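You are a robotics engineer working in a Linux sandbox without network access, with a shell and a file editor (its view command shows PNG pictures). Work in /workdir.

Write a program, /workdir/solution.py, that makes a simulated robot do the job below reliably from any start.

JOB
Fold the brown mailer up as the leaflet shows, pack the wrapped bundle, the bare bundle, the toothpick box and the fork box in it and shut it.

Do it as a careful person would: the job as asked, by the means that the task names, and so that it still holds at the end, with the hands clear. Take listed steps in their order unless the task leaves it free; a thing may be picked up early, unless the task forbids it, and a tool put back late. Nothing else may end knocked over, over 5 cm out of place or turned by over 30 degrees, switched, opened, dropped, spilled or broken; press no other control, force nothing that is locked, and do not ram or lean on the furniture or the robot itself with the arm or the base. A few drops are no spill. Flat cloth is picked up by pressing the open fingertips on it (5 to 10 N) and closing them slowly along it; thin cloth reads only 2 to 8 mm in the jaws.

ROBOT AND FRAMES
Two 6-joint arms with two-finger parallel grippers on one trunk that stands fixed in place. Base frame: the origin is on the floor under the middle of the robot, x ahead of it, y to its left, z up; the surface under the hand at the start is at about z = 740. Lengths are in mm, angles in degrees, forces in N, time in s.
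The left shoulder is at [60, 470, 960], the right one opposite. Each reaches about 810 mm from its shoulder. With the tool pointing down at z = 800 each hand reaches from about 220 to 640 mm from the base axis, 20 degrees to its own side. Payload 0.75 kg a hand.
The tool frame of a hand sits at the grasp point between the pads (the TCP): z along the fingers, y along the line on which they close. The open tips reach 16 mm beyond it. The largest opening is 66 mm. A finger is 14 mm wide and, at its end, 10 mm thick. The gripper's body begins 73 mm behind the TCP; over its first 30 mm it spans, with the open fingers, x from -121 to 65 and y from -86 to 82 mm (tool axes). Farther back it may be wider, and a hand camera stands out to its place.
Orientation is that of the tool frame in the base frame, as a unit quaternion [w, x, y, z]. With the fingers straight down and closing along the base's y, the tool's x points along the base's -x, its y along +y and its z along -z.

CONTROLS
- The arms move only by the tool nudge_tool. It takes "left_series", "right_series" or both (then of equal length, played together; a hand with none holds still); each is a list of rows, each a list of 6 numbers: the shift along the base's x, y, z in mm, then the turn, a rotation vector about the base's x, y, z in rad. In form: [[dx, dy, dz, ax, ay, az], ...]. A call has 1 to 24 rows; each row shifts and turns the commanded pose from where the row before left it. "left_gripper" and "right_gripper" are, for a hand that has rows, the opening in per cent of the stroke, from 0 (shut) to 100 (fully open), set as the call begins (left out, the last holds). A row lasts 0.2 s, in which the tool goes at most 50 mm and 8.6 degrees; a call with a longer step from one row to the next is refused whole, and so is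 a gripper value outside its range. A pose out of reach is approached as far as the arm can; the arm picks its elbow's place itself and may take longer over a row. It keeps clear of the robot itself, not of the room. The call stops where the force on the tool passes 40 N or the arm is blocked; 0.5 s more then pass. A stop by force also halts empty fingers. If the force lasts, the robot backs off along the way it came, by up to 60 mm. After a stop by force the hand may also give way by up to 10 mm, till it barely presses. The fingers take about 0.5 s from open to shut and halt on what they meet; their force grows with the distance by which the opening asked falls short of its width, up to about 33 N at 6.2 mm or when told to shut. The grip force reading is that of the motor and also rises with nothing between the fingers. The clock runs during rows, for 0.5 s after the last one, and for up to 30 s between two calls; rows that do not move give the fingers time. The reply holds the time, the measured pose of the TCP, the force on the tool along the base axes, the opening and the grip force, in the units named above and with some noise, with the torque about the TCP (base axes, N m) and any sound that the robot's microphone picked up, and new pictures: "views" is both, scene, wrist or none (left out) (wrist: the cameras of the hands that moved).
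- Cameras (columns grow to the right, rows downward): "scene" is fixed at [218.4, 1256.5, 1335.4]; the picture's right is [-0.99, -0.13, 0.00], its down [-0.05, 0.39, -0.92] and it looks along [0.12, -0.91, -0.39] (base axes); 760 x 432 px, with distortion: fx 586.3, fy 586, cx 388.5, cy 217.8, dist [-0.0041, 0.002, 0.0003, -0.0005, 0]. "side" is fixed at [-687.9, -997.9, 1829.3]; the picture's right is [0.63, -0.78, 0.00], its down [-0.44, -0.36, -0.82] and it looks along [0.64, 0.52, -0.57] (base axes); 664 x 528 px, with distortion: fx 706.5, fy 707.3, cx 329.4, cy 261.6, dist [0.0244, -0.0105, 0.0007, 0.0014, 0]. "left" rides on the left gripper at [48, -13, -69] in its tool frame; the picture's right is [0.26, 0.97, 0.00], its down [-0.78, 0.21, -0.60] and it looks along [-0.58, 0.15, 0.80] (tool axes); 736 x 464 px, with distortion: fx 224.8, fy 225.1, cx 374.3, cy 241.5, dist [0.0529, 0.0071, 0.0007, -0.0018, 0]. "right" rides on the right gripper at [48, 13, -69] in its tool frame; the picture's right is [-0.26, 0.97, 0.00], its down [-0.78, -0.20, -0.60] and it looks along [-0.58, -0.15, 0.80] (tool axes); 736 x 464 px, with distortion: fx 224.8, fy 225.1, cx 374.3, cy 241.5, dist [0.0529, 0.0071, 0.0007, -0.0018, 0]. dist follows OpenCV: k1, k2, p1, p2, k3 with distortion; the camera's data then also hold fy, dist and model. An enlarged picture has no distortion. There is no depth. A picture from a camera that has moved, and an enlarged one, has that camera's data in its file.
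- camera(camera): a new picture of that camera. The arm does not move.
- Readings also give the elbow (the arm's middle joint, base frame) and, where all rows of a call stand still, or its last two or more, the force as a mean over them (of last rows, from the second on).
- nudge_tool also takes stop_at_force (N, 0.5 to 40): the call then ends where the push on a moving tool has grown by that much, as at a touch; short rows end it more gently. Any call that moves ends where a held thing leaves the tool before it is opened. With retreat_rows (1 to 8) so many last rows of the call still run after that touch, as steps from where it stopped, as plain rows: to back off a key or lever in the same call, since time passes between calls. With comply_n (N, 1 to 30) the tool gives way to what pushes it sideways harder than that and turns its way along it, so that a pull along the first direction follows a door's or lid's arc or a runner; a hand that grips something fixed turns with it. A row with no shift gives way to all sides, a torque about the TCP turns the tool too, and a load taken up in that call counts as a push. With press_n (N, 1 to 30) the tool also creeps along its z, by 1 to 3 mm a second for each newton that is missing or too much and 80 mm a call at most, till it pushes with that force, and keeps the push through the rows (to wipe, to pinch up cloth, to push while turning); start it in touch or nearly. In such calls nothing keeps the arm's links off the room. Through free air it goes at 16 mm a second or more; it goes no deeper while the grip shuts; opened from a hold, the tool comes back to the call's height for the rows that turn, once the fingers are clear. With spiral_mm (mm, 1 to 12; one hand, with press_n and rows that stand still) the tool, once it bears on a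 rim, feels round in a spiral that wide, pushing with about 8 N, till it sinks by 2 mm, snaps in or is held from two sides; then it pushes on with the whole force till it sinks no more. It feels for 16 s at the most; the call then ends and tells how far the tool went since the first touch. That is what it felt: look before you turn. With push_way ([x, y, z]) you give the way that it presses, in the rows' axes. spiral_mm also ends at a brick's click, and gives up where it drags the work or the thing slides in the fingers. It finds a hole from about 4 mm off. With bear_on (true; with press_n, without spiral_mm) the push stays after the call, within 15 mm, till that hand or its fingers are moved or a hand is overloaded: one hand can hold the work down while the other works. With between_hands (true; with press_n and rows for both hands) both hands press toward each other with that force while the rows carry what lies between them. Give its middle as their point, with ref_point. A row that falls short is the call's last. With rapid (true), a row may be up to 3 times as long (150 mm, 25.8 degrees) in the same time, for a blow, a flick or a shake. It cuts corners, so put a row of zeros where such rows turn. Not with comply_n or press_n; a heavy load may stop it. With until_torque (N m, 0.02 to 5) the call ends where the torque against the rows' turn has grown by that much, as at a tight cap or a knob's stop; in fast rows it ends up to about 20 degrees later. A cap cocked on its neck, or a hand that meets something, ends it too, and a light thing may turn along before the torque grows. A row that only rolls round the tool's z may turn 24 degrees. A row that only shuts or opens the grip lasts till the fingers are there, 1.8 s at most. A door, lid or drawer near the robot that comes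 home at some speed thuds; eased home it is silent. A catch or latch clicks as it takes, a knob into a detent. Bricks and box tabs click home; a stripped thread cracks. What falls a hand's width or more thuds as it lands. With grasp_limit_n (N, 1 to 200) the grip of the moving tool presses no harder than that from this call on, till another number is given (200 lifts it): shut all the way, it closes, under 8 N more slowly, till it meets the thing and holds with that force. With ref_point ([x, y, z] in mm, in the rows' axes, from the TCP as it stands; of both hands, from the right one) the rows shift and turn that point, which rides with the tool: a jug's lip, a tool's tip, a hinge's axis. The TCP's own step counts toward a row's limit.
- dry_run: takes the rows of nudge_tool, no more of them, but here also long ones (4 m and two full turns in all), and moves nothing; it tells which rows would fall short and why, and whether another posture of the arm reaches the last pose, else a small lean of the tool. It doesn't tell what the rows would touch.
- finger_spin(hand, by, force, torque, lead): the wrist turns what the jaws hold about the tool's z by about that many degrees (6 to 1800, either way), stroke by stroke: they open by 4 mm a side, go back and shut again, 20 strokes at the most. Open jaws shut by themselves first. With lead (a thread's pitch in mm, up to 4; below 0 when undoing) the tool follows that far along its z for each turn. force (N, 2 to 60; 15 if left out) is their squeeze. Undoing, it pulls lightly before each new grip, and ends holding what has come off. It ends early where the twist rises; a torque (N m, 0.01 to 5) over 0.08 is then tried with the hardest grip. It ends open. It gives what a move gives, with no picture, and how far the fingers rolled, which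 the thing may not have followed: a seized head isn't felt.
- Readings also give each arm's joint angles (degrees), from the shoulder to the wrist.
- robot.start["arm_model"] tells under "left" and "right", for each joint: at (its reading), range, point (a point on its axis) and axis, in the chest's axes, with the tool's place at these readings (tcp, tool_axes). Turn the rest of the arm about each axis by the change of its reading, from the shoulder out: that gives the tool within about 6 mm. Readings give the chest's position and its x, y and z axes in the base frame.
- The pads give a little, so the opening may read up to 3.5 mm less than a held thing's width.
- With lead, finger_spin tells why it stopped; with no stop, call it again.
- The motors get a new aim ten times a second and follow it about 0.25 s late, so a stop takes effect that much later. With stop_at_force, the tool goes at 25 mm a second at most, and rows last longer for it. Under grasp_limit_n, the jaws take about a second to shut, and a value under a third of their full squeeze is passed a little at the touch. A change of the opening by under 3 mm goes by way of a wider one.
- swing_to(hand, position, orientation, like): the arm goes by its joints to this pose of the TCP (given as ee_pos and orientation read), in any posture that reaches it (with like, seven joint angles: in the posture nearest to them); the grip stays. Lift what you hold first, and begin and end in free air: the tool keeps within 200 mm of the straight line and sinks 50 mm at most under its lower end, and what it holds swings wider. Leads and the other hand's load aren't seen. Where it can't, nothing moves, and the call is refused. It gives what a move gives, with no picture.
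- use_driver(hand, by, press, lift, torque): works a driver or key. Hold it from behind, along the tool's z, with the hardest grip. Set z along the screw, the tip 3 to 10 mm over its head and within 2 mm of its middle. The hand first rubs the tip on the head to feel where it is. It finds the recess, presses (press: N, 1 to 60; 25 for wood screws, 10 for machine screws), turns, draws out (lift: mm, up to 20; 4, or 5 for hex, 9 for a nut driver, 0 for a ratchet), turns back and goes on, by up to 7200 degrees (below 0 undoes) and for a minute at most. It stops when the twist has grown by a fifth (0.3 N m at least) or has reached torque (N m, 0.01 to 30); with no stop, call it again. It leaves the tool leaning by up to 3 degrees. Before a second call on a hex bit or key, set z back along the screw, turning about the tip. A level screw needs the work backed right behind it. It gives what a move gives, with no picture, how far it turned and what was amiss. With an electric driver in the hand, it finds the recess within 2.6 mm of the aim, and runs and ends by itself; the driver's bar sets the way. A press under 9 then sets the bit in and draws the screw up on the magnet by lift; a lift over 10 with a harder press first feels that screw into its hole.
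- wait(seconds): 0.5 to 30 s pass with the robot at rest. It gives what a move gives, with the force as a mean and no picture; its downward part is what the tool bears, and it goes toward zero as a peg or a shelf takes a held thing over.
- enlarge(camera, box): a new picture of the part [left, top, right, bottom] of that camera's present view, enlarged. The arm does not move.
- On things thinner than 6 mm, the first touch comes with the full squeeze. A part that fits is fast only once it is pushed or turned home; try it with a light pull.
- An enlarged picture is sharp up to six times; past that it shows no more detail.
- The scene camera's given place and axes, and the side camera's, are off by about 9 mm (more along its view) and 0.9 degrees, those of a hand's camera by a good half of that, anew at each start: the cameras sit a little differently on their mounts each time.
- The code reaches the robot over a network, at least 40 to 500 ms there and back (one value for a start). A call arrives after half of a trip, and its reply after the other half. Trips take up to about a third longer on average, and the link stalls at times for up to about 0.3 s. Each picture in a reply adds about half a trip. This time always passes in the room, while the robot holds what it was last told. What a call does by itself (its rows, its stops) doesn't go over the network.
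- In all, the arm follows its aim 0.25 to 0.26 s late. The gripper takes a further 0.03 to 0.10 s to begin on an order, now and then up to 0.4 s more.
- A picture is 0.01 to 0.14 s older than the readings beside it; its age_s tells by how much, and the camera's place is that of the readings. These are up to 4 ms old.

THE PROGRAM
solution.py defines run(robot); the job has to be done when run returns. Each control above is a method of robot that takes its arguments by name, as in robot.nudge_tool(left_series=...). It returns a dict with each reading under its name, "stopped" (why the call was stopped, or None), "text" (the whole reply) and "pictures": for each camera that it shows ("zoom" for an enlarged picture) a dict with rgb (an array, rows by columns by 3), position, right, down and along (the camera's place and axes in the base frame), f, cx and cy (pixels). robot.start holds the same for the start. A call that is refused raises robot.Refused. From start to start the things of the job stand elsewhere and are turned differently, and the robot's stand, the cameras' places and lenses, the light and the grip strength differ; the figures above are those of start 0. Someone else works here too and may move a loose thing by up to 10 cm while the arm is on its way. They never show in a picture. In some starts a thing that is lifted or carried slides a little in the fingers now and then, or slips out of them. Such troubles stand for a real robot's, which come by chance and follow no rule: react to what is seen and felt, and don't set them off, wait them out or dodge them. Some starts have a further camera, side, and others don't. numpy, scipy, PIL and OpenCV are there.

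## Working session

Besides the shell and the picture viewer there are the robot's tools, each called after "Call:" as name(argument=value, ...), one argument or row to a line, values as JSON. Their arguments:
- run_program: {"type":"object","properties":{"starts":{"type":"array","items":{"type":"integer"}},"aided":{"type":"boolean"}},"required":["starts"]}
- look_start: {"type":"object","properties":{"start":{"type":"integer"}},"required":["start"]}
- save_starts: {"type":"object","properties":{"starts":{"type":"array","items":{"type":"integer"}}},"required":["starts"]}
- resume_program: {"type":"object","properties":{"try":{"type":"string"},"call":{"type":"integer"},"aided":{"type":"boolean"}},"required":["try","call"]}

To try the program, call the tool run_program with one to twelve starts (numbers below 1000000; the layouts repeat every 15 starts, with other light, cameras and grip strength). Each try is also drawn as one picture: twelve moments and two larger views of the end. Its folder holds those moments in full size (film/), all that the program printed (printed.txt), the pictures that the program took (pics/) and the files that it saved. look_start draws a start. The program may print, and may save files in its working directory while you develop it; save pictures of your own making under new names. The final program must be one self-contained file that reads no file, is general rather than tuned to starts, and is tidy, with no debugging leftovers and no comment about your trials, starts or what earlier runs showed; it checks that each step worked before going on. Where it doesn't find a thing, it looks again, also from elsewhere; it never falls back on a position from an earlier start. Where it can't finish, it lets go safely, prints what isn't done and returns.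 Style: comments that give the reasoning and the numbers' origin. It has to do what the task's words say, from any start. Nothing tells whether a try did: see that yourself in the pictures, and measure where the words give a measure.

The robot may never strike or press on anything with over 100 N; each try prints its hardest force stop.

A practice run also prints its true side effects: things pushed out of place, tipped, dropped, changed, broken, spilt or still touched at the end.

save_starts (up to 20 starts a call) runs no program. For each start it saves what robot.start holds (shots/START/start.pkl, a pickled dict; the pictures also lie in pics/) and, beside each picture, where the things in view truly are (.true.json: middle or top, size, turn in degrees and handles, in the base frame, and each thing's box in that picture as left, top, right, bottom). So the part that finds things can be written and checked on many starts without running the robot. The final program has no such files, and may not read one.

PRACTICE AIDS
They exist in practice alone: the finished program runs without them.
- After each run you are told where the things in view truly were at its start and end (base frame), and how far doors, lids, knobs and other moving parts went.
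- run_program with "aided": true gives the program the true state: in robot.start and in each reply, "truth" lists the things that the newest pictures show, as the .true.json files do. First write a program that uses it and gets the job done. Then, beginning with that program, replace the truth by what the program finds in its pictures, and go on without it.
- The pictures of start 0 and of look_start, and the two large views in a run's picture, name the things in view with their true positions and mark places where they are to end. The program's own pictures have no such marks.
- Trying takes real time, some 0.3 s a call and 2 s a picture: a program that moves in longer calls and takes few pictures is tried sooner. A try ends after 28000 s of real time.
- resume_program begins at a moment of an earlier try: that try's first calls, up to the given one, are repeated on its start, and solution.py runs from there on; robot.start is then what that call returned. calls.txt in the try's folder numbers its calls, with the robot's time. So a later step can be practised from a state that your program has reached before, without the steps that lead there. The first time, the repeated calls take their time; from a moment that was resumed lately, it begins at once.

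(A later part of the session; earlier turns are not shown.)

```bash
cd /workdir; wc -l src/*.py; ls exp runs | tail -60
```

```text
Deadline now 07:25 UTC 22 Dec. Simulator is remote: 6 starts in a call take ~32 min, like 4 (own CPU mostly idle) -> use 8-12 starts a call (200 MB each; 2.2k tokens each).
Run 078: 300, 302, 303 done; 301, 308 blank pushed 75 mm in the front lift; 305 box dragged while packing.
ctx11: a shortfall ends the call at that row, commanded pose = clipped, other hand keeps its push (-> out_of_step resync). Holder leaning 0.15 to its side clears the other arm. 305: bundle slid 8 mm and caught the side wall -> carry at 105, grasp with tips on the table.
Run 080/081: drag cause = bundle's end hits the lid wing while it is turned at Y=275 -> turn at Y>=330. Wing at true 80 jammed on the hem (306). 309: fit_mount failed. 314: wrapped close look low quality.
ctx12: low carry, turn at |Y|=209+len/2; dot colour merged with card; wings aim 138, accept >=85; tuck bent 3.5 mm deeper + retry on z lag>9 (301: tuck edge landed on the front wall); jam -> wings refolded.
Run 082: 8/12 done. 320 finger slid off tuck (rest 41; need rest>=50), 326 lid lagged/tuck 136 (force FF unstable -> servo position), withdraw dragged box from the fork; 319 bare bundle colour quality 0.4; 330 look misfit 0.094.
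   105 src/a_math.py
    80 src/b_kin.py
    99 src/c_mailer.py
    63 src/d_view.py
   204 src/e_fit.py
   103 src/e_shape.py
   127 src/e_things.py
   163 src/f_arm.py
    45 src/g_calib.py
   190 src/h_job.py
   164 src/i_walls.py
   121 src/j_sides.py
   141 src/k_pack.py
   189 src/l_lid.py
    30 src/m_main.py
    58 src/x_geom.py
   119 src/y_debug.py
  2001 total
063_start4
064_start16
064_start4
065_start21
065_start37
066_start21
067_start21
068_start21
069_start102
069_start133
069_start18
069_start26
069_start37
069_start55
070_start4
071_start4
072_start4
073_start201
073_start202
073_start205
073_start207
074_start205
075_start205
076_start205
077_start201
077_start202
077_start205
077_start207
078_start300
078_start301
078_start302
078_start303
078_start305
078_start308
079_start1
080_start301
080_start304
080_start305
080_start306
080_start307
080_start308
080_start309
080_start310
080_start311
080_start312
080_start313
080_start314
081_start311
082_start319
082_start320
082_start321
082_start322
082_start323
082_start324
082_start325
082_start326
082_start327
082_start328
082_start329
082_start330
```

```bash
cd /workdir; cat src/l_lid.py
```

```text
FORK = 42.0
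LID = TUCK_X - LID_X
HINGE = np.array([HALF_DEPTH, -98, WALL + CARD / 2])      # the lid's crease, across from the backstop


def arm_of(angle):
    """A direction in the mailer's cross-section, counted from its X over the top."""
    return np.array([np.cos(np.radians(angle)), 0, np.sin(np.radians(angle))])


class Lid(Packer):
    def __init__(self, robot):
        super().__init__(robot)
        self.wing_aims = dict.fromkeys(HANDS, 135.0)
        self.wing_least = 85.0

    def overhang(self):
        """The X of the tuck's edge, which a hand over the mailer has to keep in front of."""
        return apply(panel_poses(np.eye(4), self.angles)["tuck"], (TUCK_END, 0, 0))[0]

    def hold_front(self, hand):
        """Holds the floor down in the strip along the front wall that the packed things leave free. Returns the way out."""
        T = self.at(hand, (-35, 0, CARD), (np.interp(self.overhang(), (0, 50), (0.08, -0.06)), -0.2, -1), EX)
        way_out = [T, self.shifted(T, 0, 0, 68), self.shifted(T, min(0, self.overhang() - 50), 0, 85)]
        self.travel({hand: way_out[2]})
        self.move({hand: way_out[1]})
        self.hold_down(hand, T, 22.0)
        return way_out

    def wing_finger(self, hand, angle, gap=0.0):
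        """The shut fingers' end against a wing's outer face, and the push that turns the wing."""
        load = np.interp(angle, (0, 15, 45, 90, 135), (0, 0.6, 0.5, 0.2, -0.6))
        angles = {**self.angles, f"{hand} wing": angle, "lid": self.angles["lid"] + 8 * load,
                  "back": self.angles["back"] + 6 * max(load, 0)}
        wing = panel_poses(self.frame, angles)[f"{hand} wing"]
        R = self.at(hand, (0, 0, 0), (np.interp(angle, (0, 135), (-0.35, 0.4)), -1, -0.3), EZ)[:3, :3]
        stout = np.abs(wing[:3, 2] @ R[:, :2]) @ (PAD_X, PAD_Y)
        place = apply(wing, (176, SIDE[hand] * (WING_Y + 36), -CARD / 2 - stout - gap))
        return pose(R, place - R @ TIP), wing[:3, 2] * np.interp(angle, (0, 15, 90, 135, 150), (0, 4, 3, 4, 6))

    def fold_wing(self, hand, angle):
        rest = self.angles[f"{hand} wing"]
        self.park(hand)
        way_out = self.hold_front(other(hand))
        first = self.wing_finger(hand, rest, 14)[0]
        self.move({hand: [pose(p=(0, 0, 40)) @ first @ pose(p=(0, 0, -60)), first]}, grip={hand: 0}, free=[hand])
        self.move({hand: [self.wing_finger(hand, a) for a in steps(rest, angle, 10)]}, speed=40)
        self.wait(15)
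        LOG(hand, "wing", angle, ANG(self.reply))
        self.move({hand: [self.wing_finger(hand, a)[0] for a in steps(angle, 68, 13)]}, speed=50)
        self.move({hand: self.back_off(hand, 60)}, speed=90)
        self.park(hand)
        self.move({other(hand): way_out}, speed=90)
        self.park(other(hand))

    def fold_wings(self):
        for _ in range(4):
            for hand in ("right", "left"):
                name = f"{hand} wing"
                if self.angles[name] >= self.wing_least:
                    continue
                LOG("STEP", name, "t=%.0f" % self.reply["time_s"])
                try:
                    self.fold_wing(hand, self.wing_aims[hand])
                except Halt:
                    self.withdraw()
                self.inspect({name: 87.0, "back": 88.0})
                self.park("right")
                self.travel({"left": self.at("left", (min(10, self.overhang() - 50), 0, 175), (0.36, -0.15, -1), EX)}, OPEN)
                self.look(["left"], {name: self.angles[name]})
                self.move({"left": self.shifted(self.arms["left"].goal, -60, 0, 0)})
                if self.angles[name] > 55:
                    self.wing_aims[hand] = min(self.wing_aims[hand] + (self.wing_least + 4 - self.angles[name]) / 0.6, 160)
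                SAVE(self, name.replace(" ", "_"))
        if min(self.angles[f"{hand} wing"] for hand in HANDS) < 80:
            raise Trouble("could not fold the lid's wings")

    def backstop(self, gap=0.0, up=0.0):
        """The right fingers' end on the table behind the back wall, the hand leaning away from the lid and its wing."""
        return self.at("right", (68 + gap, 103, 6.5 + up), (-0.5, -0.65, -1), (-0.42, -1, 0))

    def set_backstop(self):
        self.travel({"right": self.shifted(self.backstop(20, 15), 0, -70, 30)})
        self.move({"right": self.backstop(14, 15)}, free=["right"])
        self.move({"right": [self.backstop(0, 3), (self.backstop(), -15 * EZ)]}, speed=25)

    def tuck_grip(self, lid, tuck, back=0.0):
        angles = {"lid": lid, "tuck": tuck, "back": max(self.angles["back"], np.interp(lid, (0, 15), (80, 90)))}
        return self.on("left", "tuck", angles, (TUCK_X + 28, 102 + back, 0), -EY, EX)

    def break_lid(self):
        lid, tuck = self.angles["lid"], self.angles["tuck"]
        self.travel({"left": self.tuck_grip(lid, tuck, 45)}, 44)
        self.move({"left": self.tuck_grip(lid, tuck)}, speed=60)
        self.pinch("left")
        self.move({"left": [(self.tuck_grip(lid + s * (16 - lid), tuck + s * (96 - tuck)), -10 * EZ) for s in steps(0, 1, 0.1)]}, speed=50)
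        LOG("tuck bent", ANG(self.reply))
        self.wait(10)
        self.move({"left": [(self.tuck_grip(c, np.interp(c, (16, 25, 54), (96, 82, 62))), -np.interp(c, (16, 40), (10, 5)) * EZ)
                            for c in steps(16, 54, 6)]}, speed=30)
        LOG("lid bent", ANG(self.reply))
        self.wait(12)
        self.move({"left": [self.tuck_grip(54 - 22 * s, 62 - 8 * s) for s in steps(0, 1, 0.2)]}, speed=50)
        self.set_grip("left", 22)
        self.move({"left": self.tuck_grip(32, 54, 50)}, speed=60)
        self.move({"left": self.at("left", (-50, 240, 190))})

    def fork(self, place, lean, tip):
        """The left hand with its jaws along X and its wrist toward the robot; `tip` is a point between the fingers'
        ends, in mm from their middle toward the lid."""
        return self.at("left", place, (np.tan(np.radians(lean)), -0.15, -1), EY, TIP + tip * EY)

    def on_tuck(self, lid, tuck, lean, shift=0.0):
        """The near finger's end on the tuck's outer face."""
        proud = CARD / 2 + PAD_Y * max(0, np.sin(np.radians(180 + lean - tuck)))
        return self.fork(HINGE + shift * EX + LID * arm_of(lid) + 26 * arm_of(tuck) - proud * arm_of(tuck + 90), lean, -FORK / 2)

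    def on_lid(self, lid, reach, lean):
        """The far finger's end on the lid, that far from the tuck's crease."""
        return self.fork(HINGE + (LID - reach) * arm_of(lid) + CARD / 2 * arm_of(lid - 90), lean, FORK / 2)

    def close_lid(self):
        stop, arm = self.arms["right"].goal, self.arms["left"]
        lid = self.angles["back"] + self.angles["lid"]
        tuck, last = lid + self.angles["tuck"], np.clip(lid + 5, 142, 149)
        strain = np.zeros(3)

        def steer(T, push):
            """Goes to T, and aims the next move beyond its goal by most of what this one fell short."""
            axes = self.frame[:3, :3]
            self.lean_on({"left": (self.shifted(T, *strain), axes @ push), "right": (stop, axes @ (-0.8 * max(0, push[0]), 0, -15))}, speed=25)
            miss = (tip_of(T) - tip_of(arm.pose)) @ axes
            strain[:] = np.clip(strain + 0.7 * miss * (1, 0, 1), -18, 18)
            LOG(" miss", miss, "strain", strain[::2], ANG(self.reply))
        first = self.on_tuck(lid, tuck, 20, WALL * np.cos(np.radians(self.angles["back"])))
        self.move({"left": [self.at("left", (-50, 230, 220), across=EY), pose(p=35 * EZ) @ first]}, speed=170, grip={"left": FORK}, free=["left"])
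        self.move({"left": pose(p=4 * EZ) @ first}, speed=40)
        for s in steps(0, 1, 0.125):
            angle = tuck + s * (last + 102 - tuck)
            steer(self.on_tuck(lid + s ** 0.6 * (last - lid), angle, 20 - 10 * s, 3 * s), (2 + 4 * s) * arm_of(angle + 90))
        self.look([], {"lid": last - self.angles["back"], "tuck": 100.0})
        for deeper in (0, 4, 8):
            for angle in (last + 1, last + 2, *steps(last + 2, 162, 3.5)):
                steer(self.on_tuck(angle, angle + 113, max(angle - 142.5, 4), deeper), 6 * arm_of(angle + 203) + np.interp(angle, (142, 150), (2, 5)) * arm_of(angle + 90))
            LOG("crossed")
            if strain[2] > -15:
                break
        else:
            return self.move({"left": self.shifted(arm.goal, -10, 0, 110)}, speed=50)
        for s in steps(0, 1, 0.25):
            steer(self.on_lid(162 + 10 * s, 42 - 14 * s, 19.5 * (1 - s)), 4 * (1 - s) * EX + 6 * arm_of(252 + 10 * s))
        self.press_lid(apply(inv(self.frame) @ arm.pose, TIP + FORK / 2 * EY), FORK / 2, 60)

    def press_lid(self, place, tip, opening):
        for z, force in ((place[2] - 2, 6), (60, 7), (58, 16)):
            self.lean_on({"left": (self.fork((place[0], place[1], z), 0, tip), -force * EZ)}, speed=20, grip={"left": opening})
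        LOG("err", (tip_of(self.arms["left"].pose) - tip_of(self.arms["left"].goal)) @ self.frame[:3, :3], ANG(self.reply))
        self.wait(30)
        T = self.arms["left"].goal
        self.lean_on({"left": T}, speed=30)
        self.lean_on({"left": [pose(p=up * EZ) @ T for up in (20, 100)]}, speed=40)

    def shut(self):
        self.park("left")
        if self.angles["back"] + self.angles["lid"] > 154 and self.angles["lid"] + self.angles["tuck"] > 160:
            self.travel({"left": self.fork((-20, -20, 125), 0, 0), "right": self.parked("right")})
            self.press_lid((-20, -20, 100), 0, 0)
            return
        if self.angles["lid"] < 25:
            if self.angles["tuck"] > 25:
                # The last try bent the tuck but not the lid, as a wing that catches on the side wall does.
                self.wing_least += 4
                self.wing_aims = {hand: min(aim + 5, 160) for hand, aim in self.wing_aims.items()}
            self.line_up(on_table(361, 35, 4))
            self.fold_wings()
        elif not self.lies_at(on_table(361, 35, 4), 20, 6):
            self.line_up(on_table(361, 35, 4))
        self.set_backstop()
        stop = self.arms["right"].goal
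        if self.angles["lid"] < 25 or self.angles["tuck"] < 47:
            self.break_lid()
            if not self.look(["left"], {"lid": 32.0, "tuck": 54.0}, tolerance=0.15) or self.angles["lid"] < 20:
                raise Halt("the lid has not stayed bent")
            SAVE(self, "broken")
        self.close_lid()
        self.move({"right": [stop, self.shifted(stop, 8, -40, 25)]}, speed=30)
        self.move({"left": self.at("left", (-50, 230, 170), across=EY), "right": self.shifted(stop, 8, -130, 90)})
```

```bash
cd /workdir; cat src/h_job.py src/m_main.py src/y_debug.py exp/full.py build.sh
```

```text
PARK = (-50, 255, 115)
# Tip, way of the fingers and side of the camera, from which a hand sees its half of the mailer past its open fingers.
LOOKOUTS = (((-70, 150, 170), (0.4, -0.4, -1), (-1, 0.7, 0)), ((-20, 260, 200), (0, -0.5, -1), (-0.3, 1, 0)))


class Cell(Rig):
    """The arms together with what is known of the cameras and the mailer."""

    def __init__(self, robot):
        super().__init__(robot)
        self.frame = None                # the mailer's pose on the table
        self.angles = dict.fromkeys(HINGES + ["rock"], 0.0)
        self.scene_start = View(robot.start["pictures"]["scene"])
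        self.scene = self.scene_start.given      # the scene camera's true pose, once it is calibrated

    def at(self, hand, place, along=(0, 0, -1), across=(-1, 0, 0), point=TIP):
        """A hand's pose, given in the mailer's frame as for the left hand and mirrored for the right one."""
        mirror = np.array([1, SIDE[hand], 1])
        return self.frame @ hand_pose(mirror * place, mirror * along, mirror * across, mirror * point)

    def on(self, hand, panel, angles, place, along, across, point=TIP, frame=None):
        """The same in the flat coordinates of a panel, with the creases at these angles."""
        mirror = np.array([1, SIDE[hand], 1])
        poses = panel_poses(self.frame if frame is None else frame, {**self.angles, **angles})
        return poses[panel] @ hand_pose(mirror * place, mirror * along, mirror * across, mirror * point)

    def shifted(self, T, *shift):
        return pose(p=self.frame[:3, :3] @ shift) @ T

    def parked(self, hand, like=None):
        """Upright beside the mailer, where the hand has room to roll; rolled as it is for the pose `like`."""
        arm = self.arms[hand]
        T = self.at(hand, PARK)
        T[:2, 3] = np.clip(T[:2, 3] * (1, SIDE[hand]), (290, 200), (400, 400)) * (1, SIDE[hand])
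        q, w = arm.chain.inverse(T), arm.chain.inverse(arm.goal if like is None else like)
        q[5] = np.clip(w[5] + w[3] * np.cos(np.radians(w[4])), -170, 170)
        return arm.chain.forward(q)

    def park(self, *hands):
        self.move({hand: self.parked(hand) for hand in hands}, speed=170, free=hands)

    def travel(self, goals, opening=0.0):
        self.move({hand: [self.parked(hand), self.parked(hand, T), T] for hand, T in goals.items()}, speed=170,
                  grip=dict.fromkeys(goals, opening), free=goals)

    def withdraw(self):
        """Lets go and takes both hands out of the work: back along the fingers, up, outward and then to the side.
        The lower hand goes last, as it may be holding the mailer down against a sprung flap."""
        for hand in sorted(HANDS, key=lambda hand: -tip_of(self.arms[hand].pose)[2]):
            arm = self.arms[hand]
            for _ in range(3):
                try:
                    self.move({hand: arm.goal}, pause=3, grip={hand: min(arm.opening + 10, OPEN)} if arm.opening > 1 else None)
                    T = next(T for T in (self.back_off(hand, 45), self.shifted(arm.goal, 0, 0, 30), arm.goal) if arm.chain.margin(T) >= 0)
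                    _, y, z = apply(inv(self.frame), tip_of(T))
                    up = self.shifted(T, 0, 0, max(0, 100 - z))
                    out = self.shifted(up, 0, SIDE[hand] * max(0, 230 - SIDE[hand] * y), 0)
                    self.move({hand: [T for T in (T, up, out) if arm.chain.margin(T) >= 0]}, speed=70)
                    self.park(hand)
                    break
                except Halt:
                    continue

    def hand_view(self, hand):
        view = View(self.robot.camera(camera=hand)["pictures"][hand])
        view.pose, view.tint = self.arms[hand].pose @ self.arms[hand].mount, self.arms[hand].tint
        return view

    def scene_view(self, width=640.0):
        """The mailer's part of the scene camera's picture, enlarged."""
        whole = self.scene_start
        middle, depth = whole.project(apply(self.frame, (50, 0, 50)), self.scene)
        half = whole.size / whole.size[0] * width / 2 / depth * whole.K[0, 0]
        middle = np.clip(middle, half, whole.size - half)
        view = View(self.robot.enlarge(camera="scene", box=[int(v) for v in (*(middle - half), *(middle + half))])["pictures"]["zoom"])
        view.pose, view.tint = self.scene @ inv(whole.given) @ view.given, table_tint(whole)
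        return view

    def look(self, hands, expected=None, mishaps=(), tolerance=0.09):
        """Measures the mailer from where these hands are and with the scene camera. `expected` holds the angles that
        the last step should have left, `mishaps` those that it may have left. Tells whether the mailer was made out."""
        views = [self.hand_view(hand) for hand in hands] + [self.scene_view()]
        states = [(self.frame, {**self.angles, **angles}) for angles in ([expected, {}, *mishaps] if expected else [{}])]
        loose = [name for name in expected or () if name != "rock"]
        SHOT(self, views, states, loose)
        state, misfit = find_mailer(views, states, loose)
        LOOKED(self, state, misfit, expected or {})
        if misfit < tolerance:
            self.frame, self.angles = state
        return misfit < tolerance

    def shows(self, hand, angles):
        """Whether the pictures fit these angles better than those last measured."""
        shape = Silhouette([self.hand_view(hand), self.scene_view()], self.frame)
        LOG("shows", shape.score((self.frame, {**self.angles, **angles})) - shape.score((self.frame, self.angles)), ANG(self.robot.last))
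        return shape.score((self.frame, {**self.angles, **angles})) > shape.score((self.frame, self.angles))

    def inspect(self, expected=None, mishaps=()):
        for lookout in LOOKOUTS:
            self.travel({hand: self.at(hand, *lookout) for hand in HANDS}, OPEN)
            if self.look(HANDS, expected, mishaps):
                return
        raise Trouble("the mailer is not as expected, and its shape cannot be made out")

    def until(self, what, done, action, expected=None, mishaps=(), tries=3):
        """Repeats a step, with a look after each try, till it has worked."""
        for _ in range(tries):
            if done():
                return
            LOG("STEP", what, "t=%.0f" % self.reply["time_s"])
            try:
                action()
            except Trouble as halt:
                LOG("HALT", halt)
                self.withdraw()
            self.inspect(expected, mishaps)
            SAVE(self, what.replace(" ", "_"))
        if not done():
            raise Trouble(f"could not {what}")

    def slide(self, target):
        """Clamps the mailer between the two hands and slides it: flat by the back ears' edges, else by its side walls."""
        flat = self.angles["back"] < 45
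        x, y, z, lean, down = (78, 184.5, -1, -0.1, 3) if flat else (0, 141, 24, 0.7, 0)
        edge, level = TIP - PAD_Y * EY, dict.fromkeys(HANDS, z)

        def clamp(gap, up=0.0, squeeze=0.0):
            return {hand: (self.at(hand, (x, y + gap, level[hand] + up), (0, -lean, -1), -EX, edge),
                           -SIDE[hand] * squeeze * self.frame[:3, 1] - down * (up == 0) * EZ) for hand in HANDS}
        self.travel({hand: T for hand, (T, _) in clamp(14, 25).items()})
        self.move({hand: (T, 2.5 * push) for hand, (T, push) in clamp(12).items()}, speed=25)
        if flat:
            level.update({hand: np.clip(apply(self.arms[hand].pose, TIP - SIDE[hand] * PAD_Y * EY)[2] - TABLE, -6, 3) for hand in HANDS})
        self.move({hand: [clamp(12)[hand], clamp(0, 0, 5)[hand]] for hand in HANDS}, speed=20)
        LOG("clamp", level["left"], level["right"], *[(tip_of(a.pose) - tip_of(a.goal)) @ self.frame[:3, :3] for a in self.arms.values()])
        start, path = self.frame, []
        for s in steps(0, 1, 0.2):
            self.frame = blend(start, target, s)
            path.append(clamp(0, 0, 5))
        self.move({hand: [stage[hand] for stage in path] for hand in HANDS}, speed=30)
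        self.move({hand: [clamp(*stage)[hand] for stage in ((0, 0), (10, 2), (14, 25))] for hand in HANDS}, speed=50)

    def lies_at(self, target, mm, degrees):
        off = inv(target) @ self.frame
        return np.linalg.norm(off[:2, 3]) < mm and abs(yaw_of(off)) < degrees

    def line_up(self, target):
        self.until("line up the mailer", lambda: self.lies_at(target, 8, 2.5), lambda: self.slide(target))

    def survey(self):
        """Finds the blank and calibrates both arms and the scene camera on it. Tells whether all pictures agree."""
        stations = (((-30, 170, 190), (0, 0, -1), (-1, 0.6, 0)), ((-70, 140, 120), (0.35, -0.2, -1), (-1, 0.1, 0)),
                    ((10, 200, 120), (0, -0.5, -1), (-0.2, 1, 0)), ((-70, 200, 90), (0.1, -0.4, -1), (-0.8, 0.8, 0)),
                    ((-40, 130, 110), (-0.1, 0, -1), (-1, -0.3, 0)), LOOKOUTS[0])
        sightings, views = [], {hand: [] for hand in HANDS}
        for station in stations:
            self.move({hand: self.at(hand, *station) for hand in HANDS}, free=HANDS, pause=1)
            for hand in HANDS:
                view = self.hand_view(hand)
                views[hand].append(view)
                seen = sight_blank(view)
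                if seen:
                    sightings.append((hand, self.arms[hand].joints, 0, *seen))
        if min(sum(sighting[0] == hand for sighting in sightings) for hand in HANDS) < 3:
            return False
        mounts = {hand: fit_mount(views[hand], self.arms[hand].given_mount) for hand in HANDS}
        (self.frame,), misses = calibrate(self.arms, sightings, mounts, [self.frame])
        LOG("survey", len(sightings), misses, self.frame[:2, 3], yaw_of(self.frame), *[self.arms[h].offset for h in HANDS])
        for _ in range(2):
            view = self.scene_view()
            seen = sight_blank(view)
            if seen:
                self.scene = self.frame @ seen[0] @ inv(view.given) @ self.scene_start.given
                return np.median(misses) < 5
            self.park(*HANDS)
        return False

    def find(self):
        """Finds the flat blank, by either hand's camera or the scene camera, and surveys it."""
        views = [View(self.robot.start["pictures"][camera]) for camera in (*HANDS, "scene")]
        for _ in range(3):
            self.frame, agreement = max(map(find_blank, views), key=lambda found: found[1] > 0.5)
            LOG("find", agreement)
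            if agreement > 0.3 and self.survey():
                return
            self.move({hand: hand_pose((330, SIDE[hand] * 150, TABLE + 240), -EZ, -EX) for hand in HANDS}, free=HANDS)
            views = [self.hand_view(hand) for hand in HANDS[::-1]]
        raise Trouble("the flat mailer cannot be made out")


class Job(Lid):
    def prepare(self):
        self.find()
        BIAS(self)
        self.line_up(self.berth())

    def stand(self, *names):
        return lambda: min(self.angles[name] for name in names) > UPRIGHT

    def fold(self):
        self.until("fold the front and back walls", self.stand("front", "back"), self.fold_long_walls,
                   {"front": 77.0, "back": 77.0, "rock": 0.0},
                   [dict(front=f, back=b, rock=r) for f, b, r in ((1, 32, 32), (66, 30, 30), (1, 1, 0), (77, 45, 0))])
        for hand in HANDS:
            ears = f"{hand} front ear", f"{hand} back ear"
            self.until(f"fold the {hand} ears", self.stand(*ears), lambda: self.fold_ears(hand), dict.fromkeys(ears, 80.0))
        for hand in ("right", "left"):
            locked = {f"{hand} outer": 89.5, f"{hand} top": 84.0, f"{hand} inner": 95.0, "front": 83.5, "back": 83.5, f"{hand} front ear": 89.5, f"{hand} back ear": 89.5}
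            self.until(f"lock the {hand} side", lambda: self.angles[f"{hand} outer"] > 84, lambda: self.fold_side(hand), locked)

    def fill(self):
        for thing, place in zip(THINGS, PLACES):
            self.pack(thing, place)
        SAVE(self, "packed")

    def close(self):
        self.until("shut the lid", lambda: self.angles["back"] + self.angles["lid"] > 174, self.shut,
                   {"lid": 91.0, "tuck": 88.0}, [{"lid": 70.0, "tuck": 100.0}, {"lid": 48.0, "tuck": 60.0}, {"lid": 10.0, "tuck": 48.0}], 5)


import pickle
_LOG = []
_T0 = time.time()
def LOG(*a):
    _LOG.append(' '.join(np.array2string(np.asarray(x), precision=1, suppress_small=True, max_line_width=300, formatter={'float_kind': lambda v: '%.1f' % v, 'int_kind': str}) if isinstance(x, np.ndarray) else ('%.2f' % x if isinstance(x, (float, np.floating)) else str(x)) for x in a))
    open('log.txt', 'w').write('\n'.join(_LOG) + '\n')
_CALLS = [0]
QUIET = [0]; JERR = [0]
DATA = []
def TRACE(rig, paths):
    if QUIET[0] and not rig.reply['stopped'] and 'out of reach' not in rig.reply['text']: return
    r = rig.reply
    o = ['  #%d t=%.1f' % (rig.robot.n, r['time_s'])]
    for h in paths:
        a = rig.arms[h]
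        F = getattr(rig, 'frame', np.eye(4))
        o += [h[0].upper(), apply(inv(F), tip_of(a.pose)), 'err', (tip_of(a.pose) - tip_of(a.goal)) @ F[:3, :3], 'F', np.round(a.force).astype(int)] + (['op', '%.1f' % a.opening] if a.opening > 0.3 else [])
    if JERR[0]: o += [np.round(10 * (rig.arms[h].joints - rig.arms[h].aim)).astype(int) for h in paths]
    if r['stopped']: o += ['STOPPED', r['stopped'][:230]]
    extra = [l for l in r['text'].split('\n') if not l.startswith(('time_s', 'left', 'right', 'chest')) and l.strip()]
    if 'truth' in r: o += [ANG(r)]
    LOG(*o, *[e[:150] for e in extra if 'picture' not in e and 'camera' not in e and not e.startswith('stop')], *[l[:200] for l in r['text'].split('\n') if 'out of reach' in l])
SEEN={}
def ANG(r):
    o=[]
    for k,v in TRUE.items():
        if abs(v-SEEN.get(k,0))>0.7: o.append('%s=%.0f'%(k.replace('left ','L').replace('right ','R').replace(' ','_'),v)); SEEN[k]=v
    m=' '.join('%d,%d,%d/%d/%d' % (*t['centre'], (t['yaw']+180)%180-90, t['tilt']) for t in r.get('truth', []) if t['name'] == 'brown mailer')
    if m!=SEEN.get('m'): o.append('| '+m); SEEN['m']=m
    return ' '.join(o)
class Counting:
    def __init__(self, robot, n=0):
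        self._r, self.n, self.start, self.Refused = robot, n, robot.start, robot.Refused
        self.last = robot.start; NOTE(robot.start)
    def __getattr__(self, name):
        f = getattr(self._r, name)
        def g(**k):
            self.n += 1
            r = f(**k); NOTE(r); self.last = r
            for l in r['text'].split('\n'):
                if any(w in l for w in ('click', 'thud', 'sound', 'crack', 'heard')): LOG('  SOUND #%d' % self.n, l[:160])
            return r
        return g
def SAVE(job, name):
    r, rep = job.robot, job.reply
    job.robot = None; job.reply = {k: v for k, v in rep.items() if k != 'pictures'}
    d = dict(job.__dict__); d['scene_start'] = d['scene_start'].__dict__ and {k: getattr(job.scene_start, k) for k in ('rgb', 'K', 'given')}; d['arms'] = {h: dict(a.__dict__, chain=a.chain.__dict__) for h, a in job.arms.items()}
    pickle.dump((r.n, d), open('ck_%03d.pkl' % r.n, 'wb'))
    job.robot, job.reply = r, rep
    LOG('CK', r.n, 'real %.0f' % (time.time() - _T0))
def LOAD(cls, robot, path):
    n, d = pickle.load(open(path, 'rb'))
    job = cls.__new__(cls); job.__dict__.update(d); job.robot = Counting(robot, n); job.arms = {}
    for h, a in d['arms'].items():
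        arm = Arm.__new__(Arm); arm.push = NO_PUSH; arm.out_of_step = False; arm.__dict__.update(a); arm.chain = Chain.__new__(Chain); arm.chain.__dict__.update(a['chain']); job.arms[h] = arm
    v = d['scene_start']; T = v['given']; job.scene_start = View(dict(rgb=v['rgb'], f=v['K'][0, 0], fy=v['K'][1, 1], cx=v['K'][0, 2], cy=v['K'][1, 2], right=T[:3, 0], down=T[:3, 1], along=T[:3, 2], position=T[:3, 3]))
    JOB.append(job); TRUE.update(job.angles); NOTE(robot.start)
    return job
_SN = [0]
def SNAP(job, tag, centre=(0, 0, 40), width=420, cam='scene'):
    c = apply(inv(job.scene), apply(job.frame, centre)); uv = c[:2] / c[2] * job.scene_start.K[0, 0] + job.scene_start.K[:2, 2]; w = width / c[2] * job.scene_start.K[0, 0]
    x0 = np.clip(uv[0] - w / 2, 0, 760 - w); y0 = np.clip(uv[1] - w * 0.284, 0, 432 - w * .568)
    r = job.robot.enlarge(camera='scene', box=[int(x0), int(y0), int(x0 + w), int(y0 + w * 0.568)])
    im = np.ascontiguousarray(r['pictures']['zoom']['rgb'][..., ::-1]).copy(); _SN[0] += 1
    cv2.putText(im, '%d %s' % (_SN[0], tag), (5, 24), 0, 0.8, (0, 0, 255), 2); cv2.imwrite('snap_%02d.jpg' % _SN[0], im)
    LOG('SNAP', _SN[0], tag, ANG(r), *[x for h,a in job.arms.items() for x in (h[0].upper(), (tip_of(a.pose)-tip_of(a.goal))@job.frame[:3,:3], 'op%.1f'%a.opening)])
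    return r


def run(robot):
    try: go(robot)
    except Trouble as e:
        LOG('TROUBLE',e)
        if JOB: SNAP(JOB[0],'trouble',(0,0,60),560)
JOB=[]
TRUE={}
def short(n): return n[13:].replace('wall top','top').replace(' wall','').replace('lid wing','wing').replace('tuck flap','tuck')
LAST={}
def THING_ERR(j,thing,T):
    t=LAST.get(thing.name)
    if t is None: return ''
    if T is None: return 'true %s yaw %d tilt %d'%(np.round(apply(inv(j.frame),t['centre'])).astype(int),t['yaw'],t['tilt'])
    return 'off %s %.0f t%d'%(np.round((T[:3,3]-t['centre'])@j.frame[:3,:3]).astype(int),(yaw_of(T)-t['yaw']-(90 if t['size'][1]>t['size'][0] else 0)+90)%180-90,t['tilt'])
def NOTE(r):
    for t in r.get('truth',[]):
        if t['name'] in [k.name for k in THINGS]+['brown mailer']:
            o=LAST.get(t['name']); c=np.array(t['centre']); LAST[t['name']]=t
            if o and np.linalg.norm(c-o['centre'])>12 and c[2]<752 and o['centre'][2]<752 and t['name']!='brown mailer': LOG('  MOVED',t['name'],'t=%.0f'%r.get('time_s',0),np.array(o['centre']),o['yaw'],'->',c,t['yaw'],t['tilt'],'hands',*[tip_of(a.pose) for j in JOB for a in j.arms.values()])
    for t in r.get('truth',[]):
        if 'now' in t and t['name'].startswith('brown mailer '): TRUE[short(t['name'])]=t['now']
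def true_pose(r):
    T={t['name']:t for t in r['truth']}; m=T['brown mailer']
    A=[(0,0)]; B=[m['centre'][:2]]
    for n,p in {'left outer wall':(0,137.2),'right outer wall':(0,-137.2),'front wall':(-55.5,0),'back wall':(55.5,0)}.items():
        if 'brown mailer '+n in T: A.append(p); B.append(T['brown mailer '+n]['pivot'][:2])
    A=np.array(A,float);B=np.array(B,float); a=A-A.mean(0); b=B-B.mean(0); y0=np.radians((m['yaw']+180)%180-90); w=8000
    yaw=np.arctan2((a[:,0]*b[:,1]-a[:,1]*b[:,0]).sum()+w*np.sin(y0),(a*b).sum()+w*np.cos(y0)); R=rot(EZ,np.degrees(yaw))
    return pose(R,np.append(B.mean(0)-R[:2,:2]@A.mean(0),740))
def PEEK(j,frame=True):
    r=j.robot.last; j.angles.update({k:v for k,v in TRUE.items() if k in HINGES})
    if frame:
        F=getattr(j,'bias',np.eye(4))@true_pose(r); d=inv(j.frame)@F; j.frame=F
        LOG('PEEK moved',d[:2,3],'%.1f'%yaw_of(d),ANG(r))
    else: LOG('PEEK',ANG(r))
def SHOT(j,views,states,loose):
    d=dict(states=states,loose=loose,true=dict(TRUE),truth=j.robot.last.get('truth'),bias=getattr(j,'bias',np.eye(4)),
           views=[dict(png=cv2.imencode('.png',v.rgb)[1],K=v.K,pose=v.pose,tint=v.tint) for v in views])
    pickle.dump(d,open('shot_%03d.pkl'%j.robot.n,'wb'))
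def BIAS(j):
    if 'truth' in j.robot.start: j.bias=j.frame@inv(true_pose(j.robot.start)); LOG('bias',(j.frame-true_pose(j.robot.start))[:2,3],yaw_of(j.bias))
    SAVE(j,'survey')
def brief(k): return k.replace('left ','L').replace('right ','R').replace(' ','_')
def LOOKED(j,state,misfit,expected):
    r=j.robot.last; f,a=state; o=['LOOK #%d %.3f'%(j.robot.n,misfit),f[:2,3],'%.1f'%yaw_of(f)]
    if any(t['name']=='brown mailer' for t in r.get('truth',[])) and a['rock']<4:
        e=inv(j.bias@true_pose(r))@f; o+=['err',e[:2,3],'%.1f'%yaw_of(e)]
    LOG(*o,*['%s=%.0f/%.0f'%(brief(k),v,TRUE.get(k,-99)) for k,v in a.items() if k in expected or abs(v-TRUE.get(k,v))>4],'|',ANG(r))


def go(robot):
    j=Job(Counting(robot)); JOB.append(j); QUIET[0]=1; CHECK[0]=0
    j.prepare(); j.fold(); j.fill(); j.close()
    LOG('END',*[THING_ERR(j,t,None) for t in THINGS],'real %.0f'%(time.time()-_T0))
#!/bin/sh
# usage: build.sh exp/eNN.py
cd /workdir; cat src/[a-y]_*.py "$@" > solution.py; python3 -m py_compile solution.py
```

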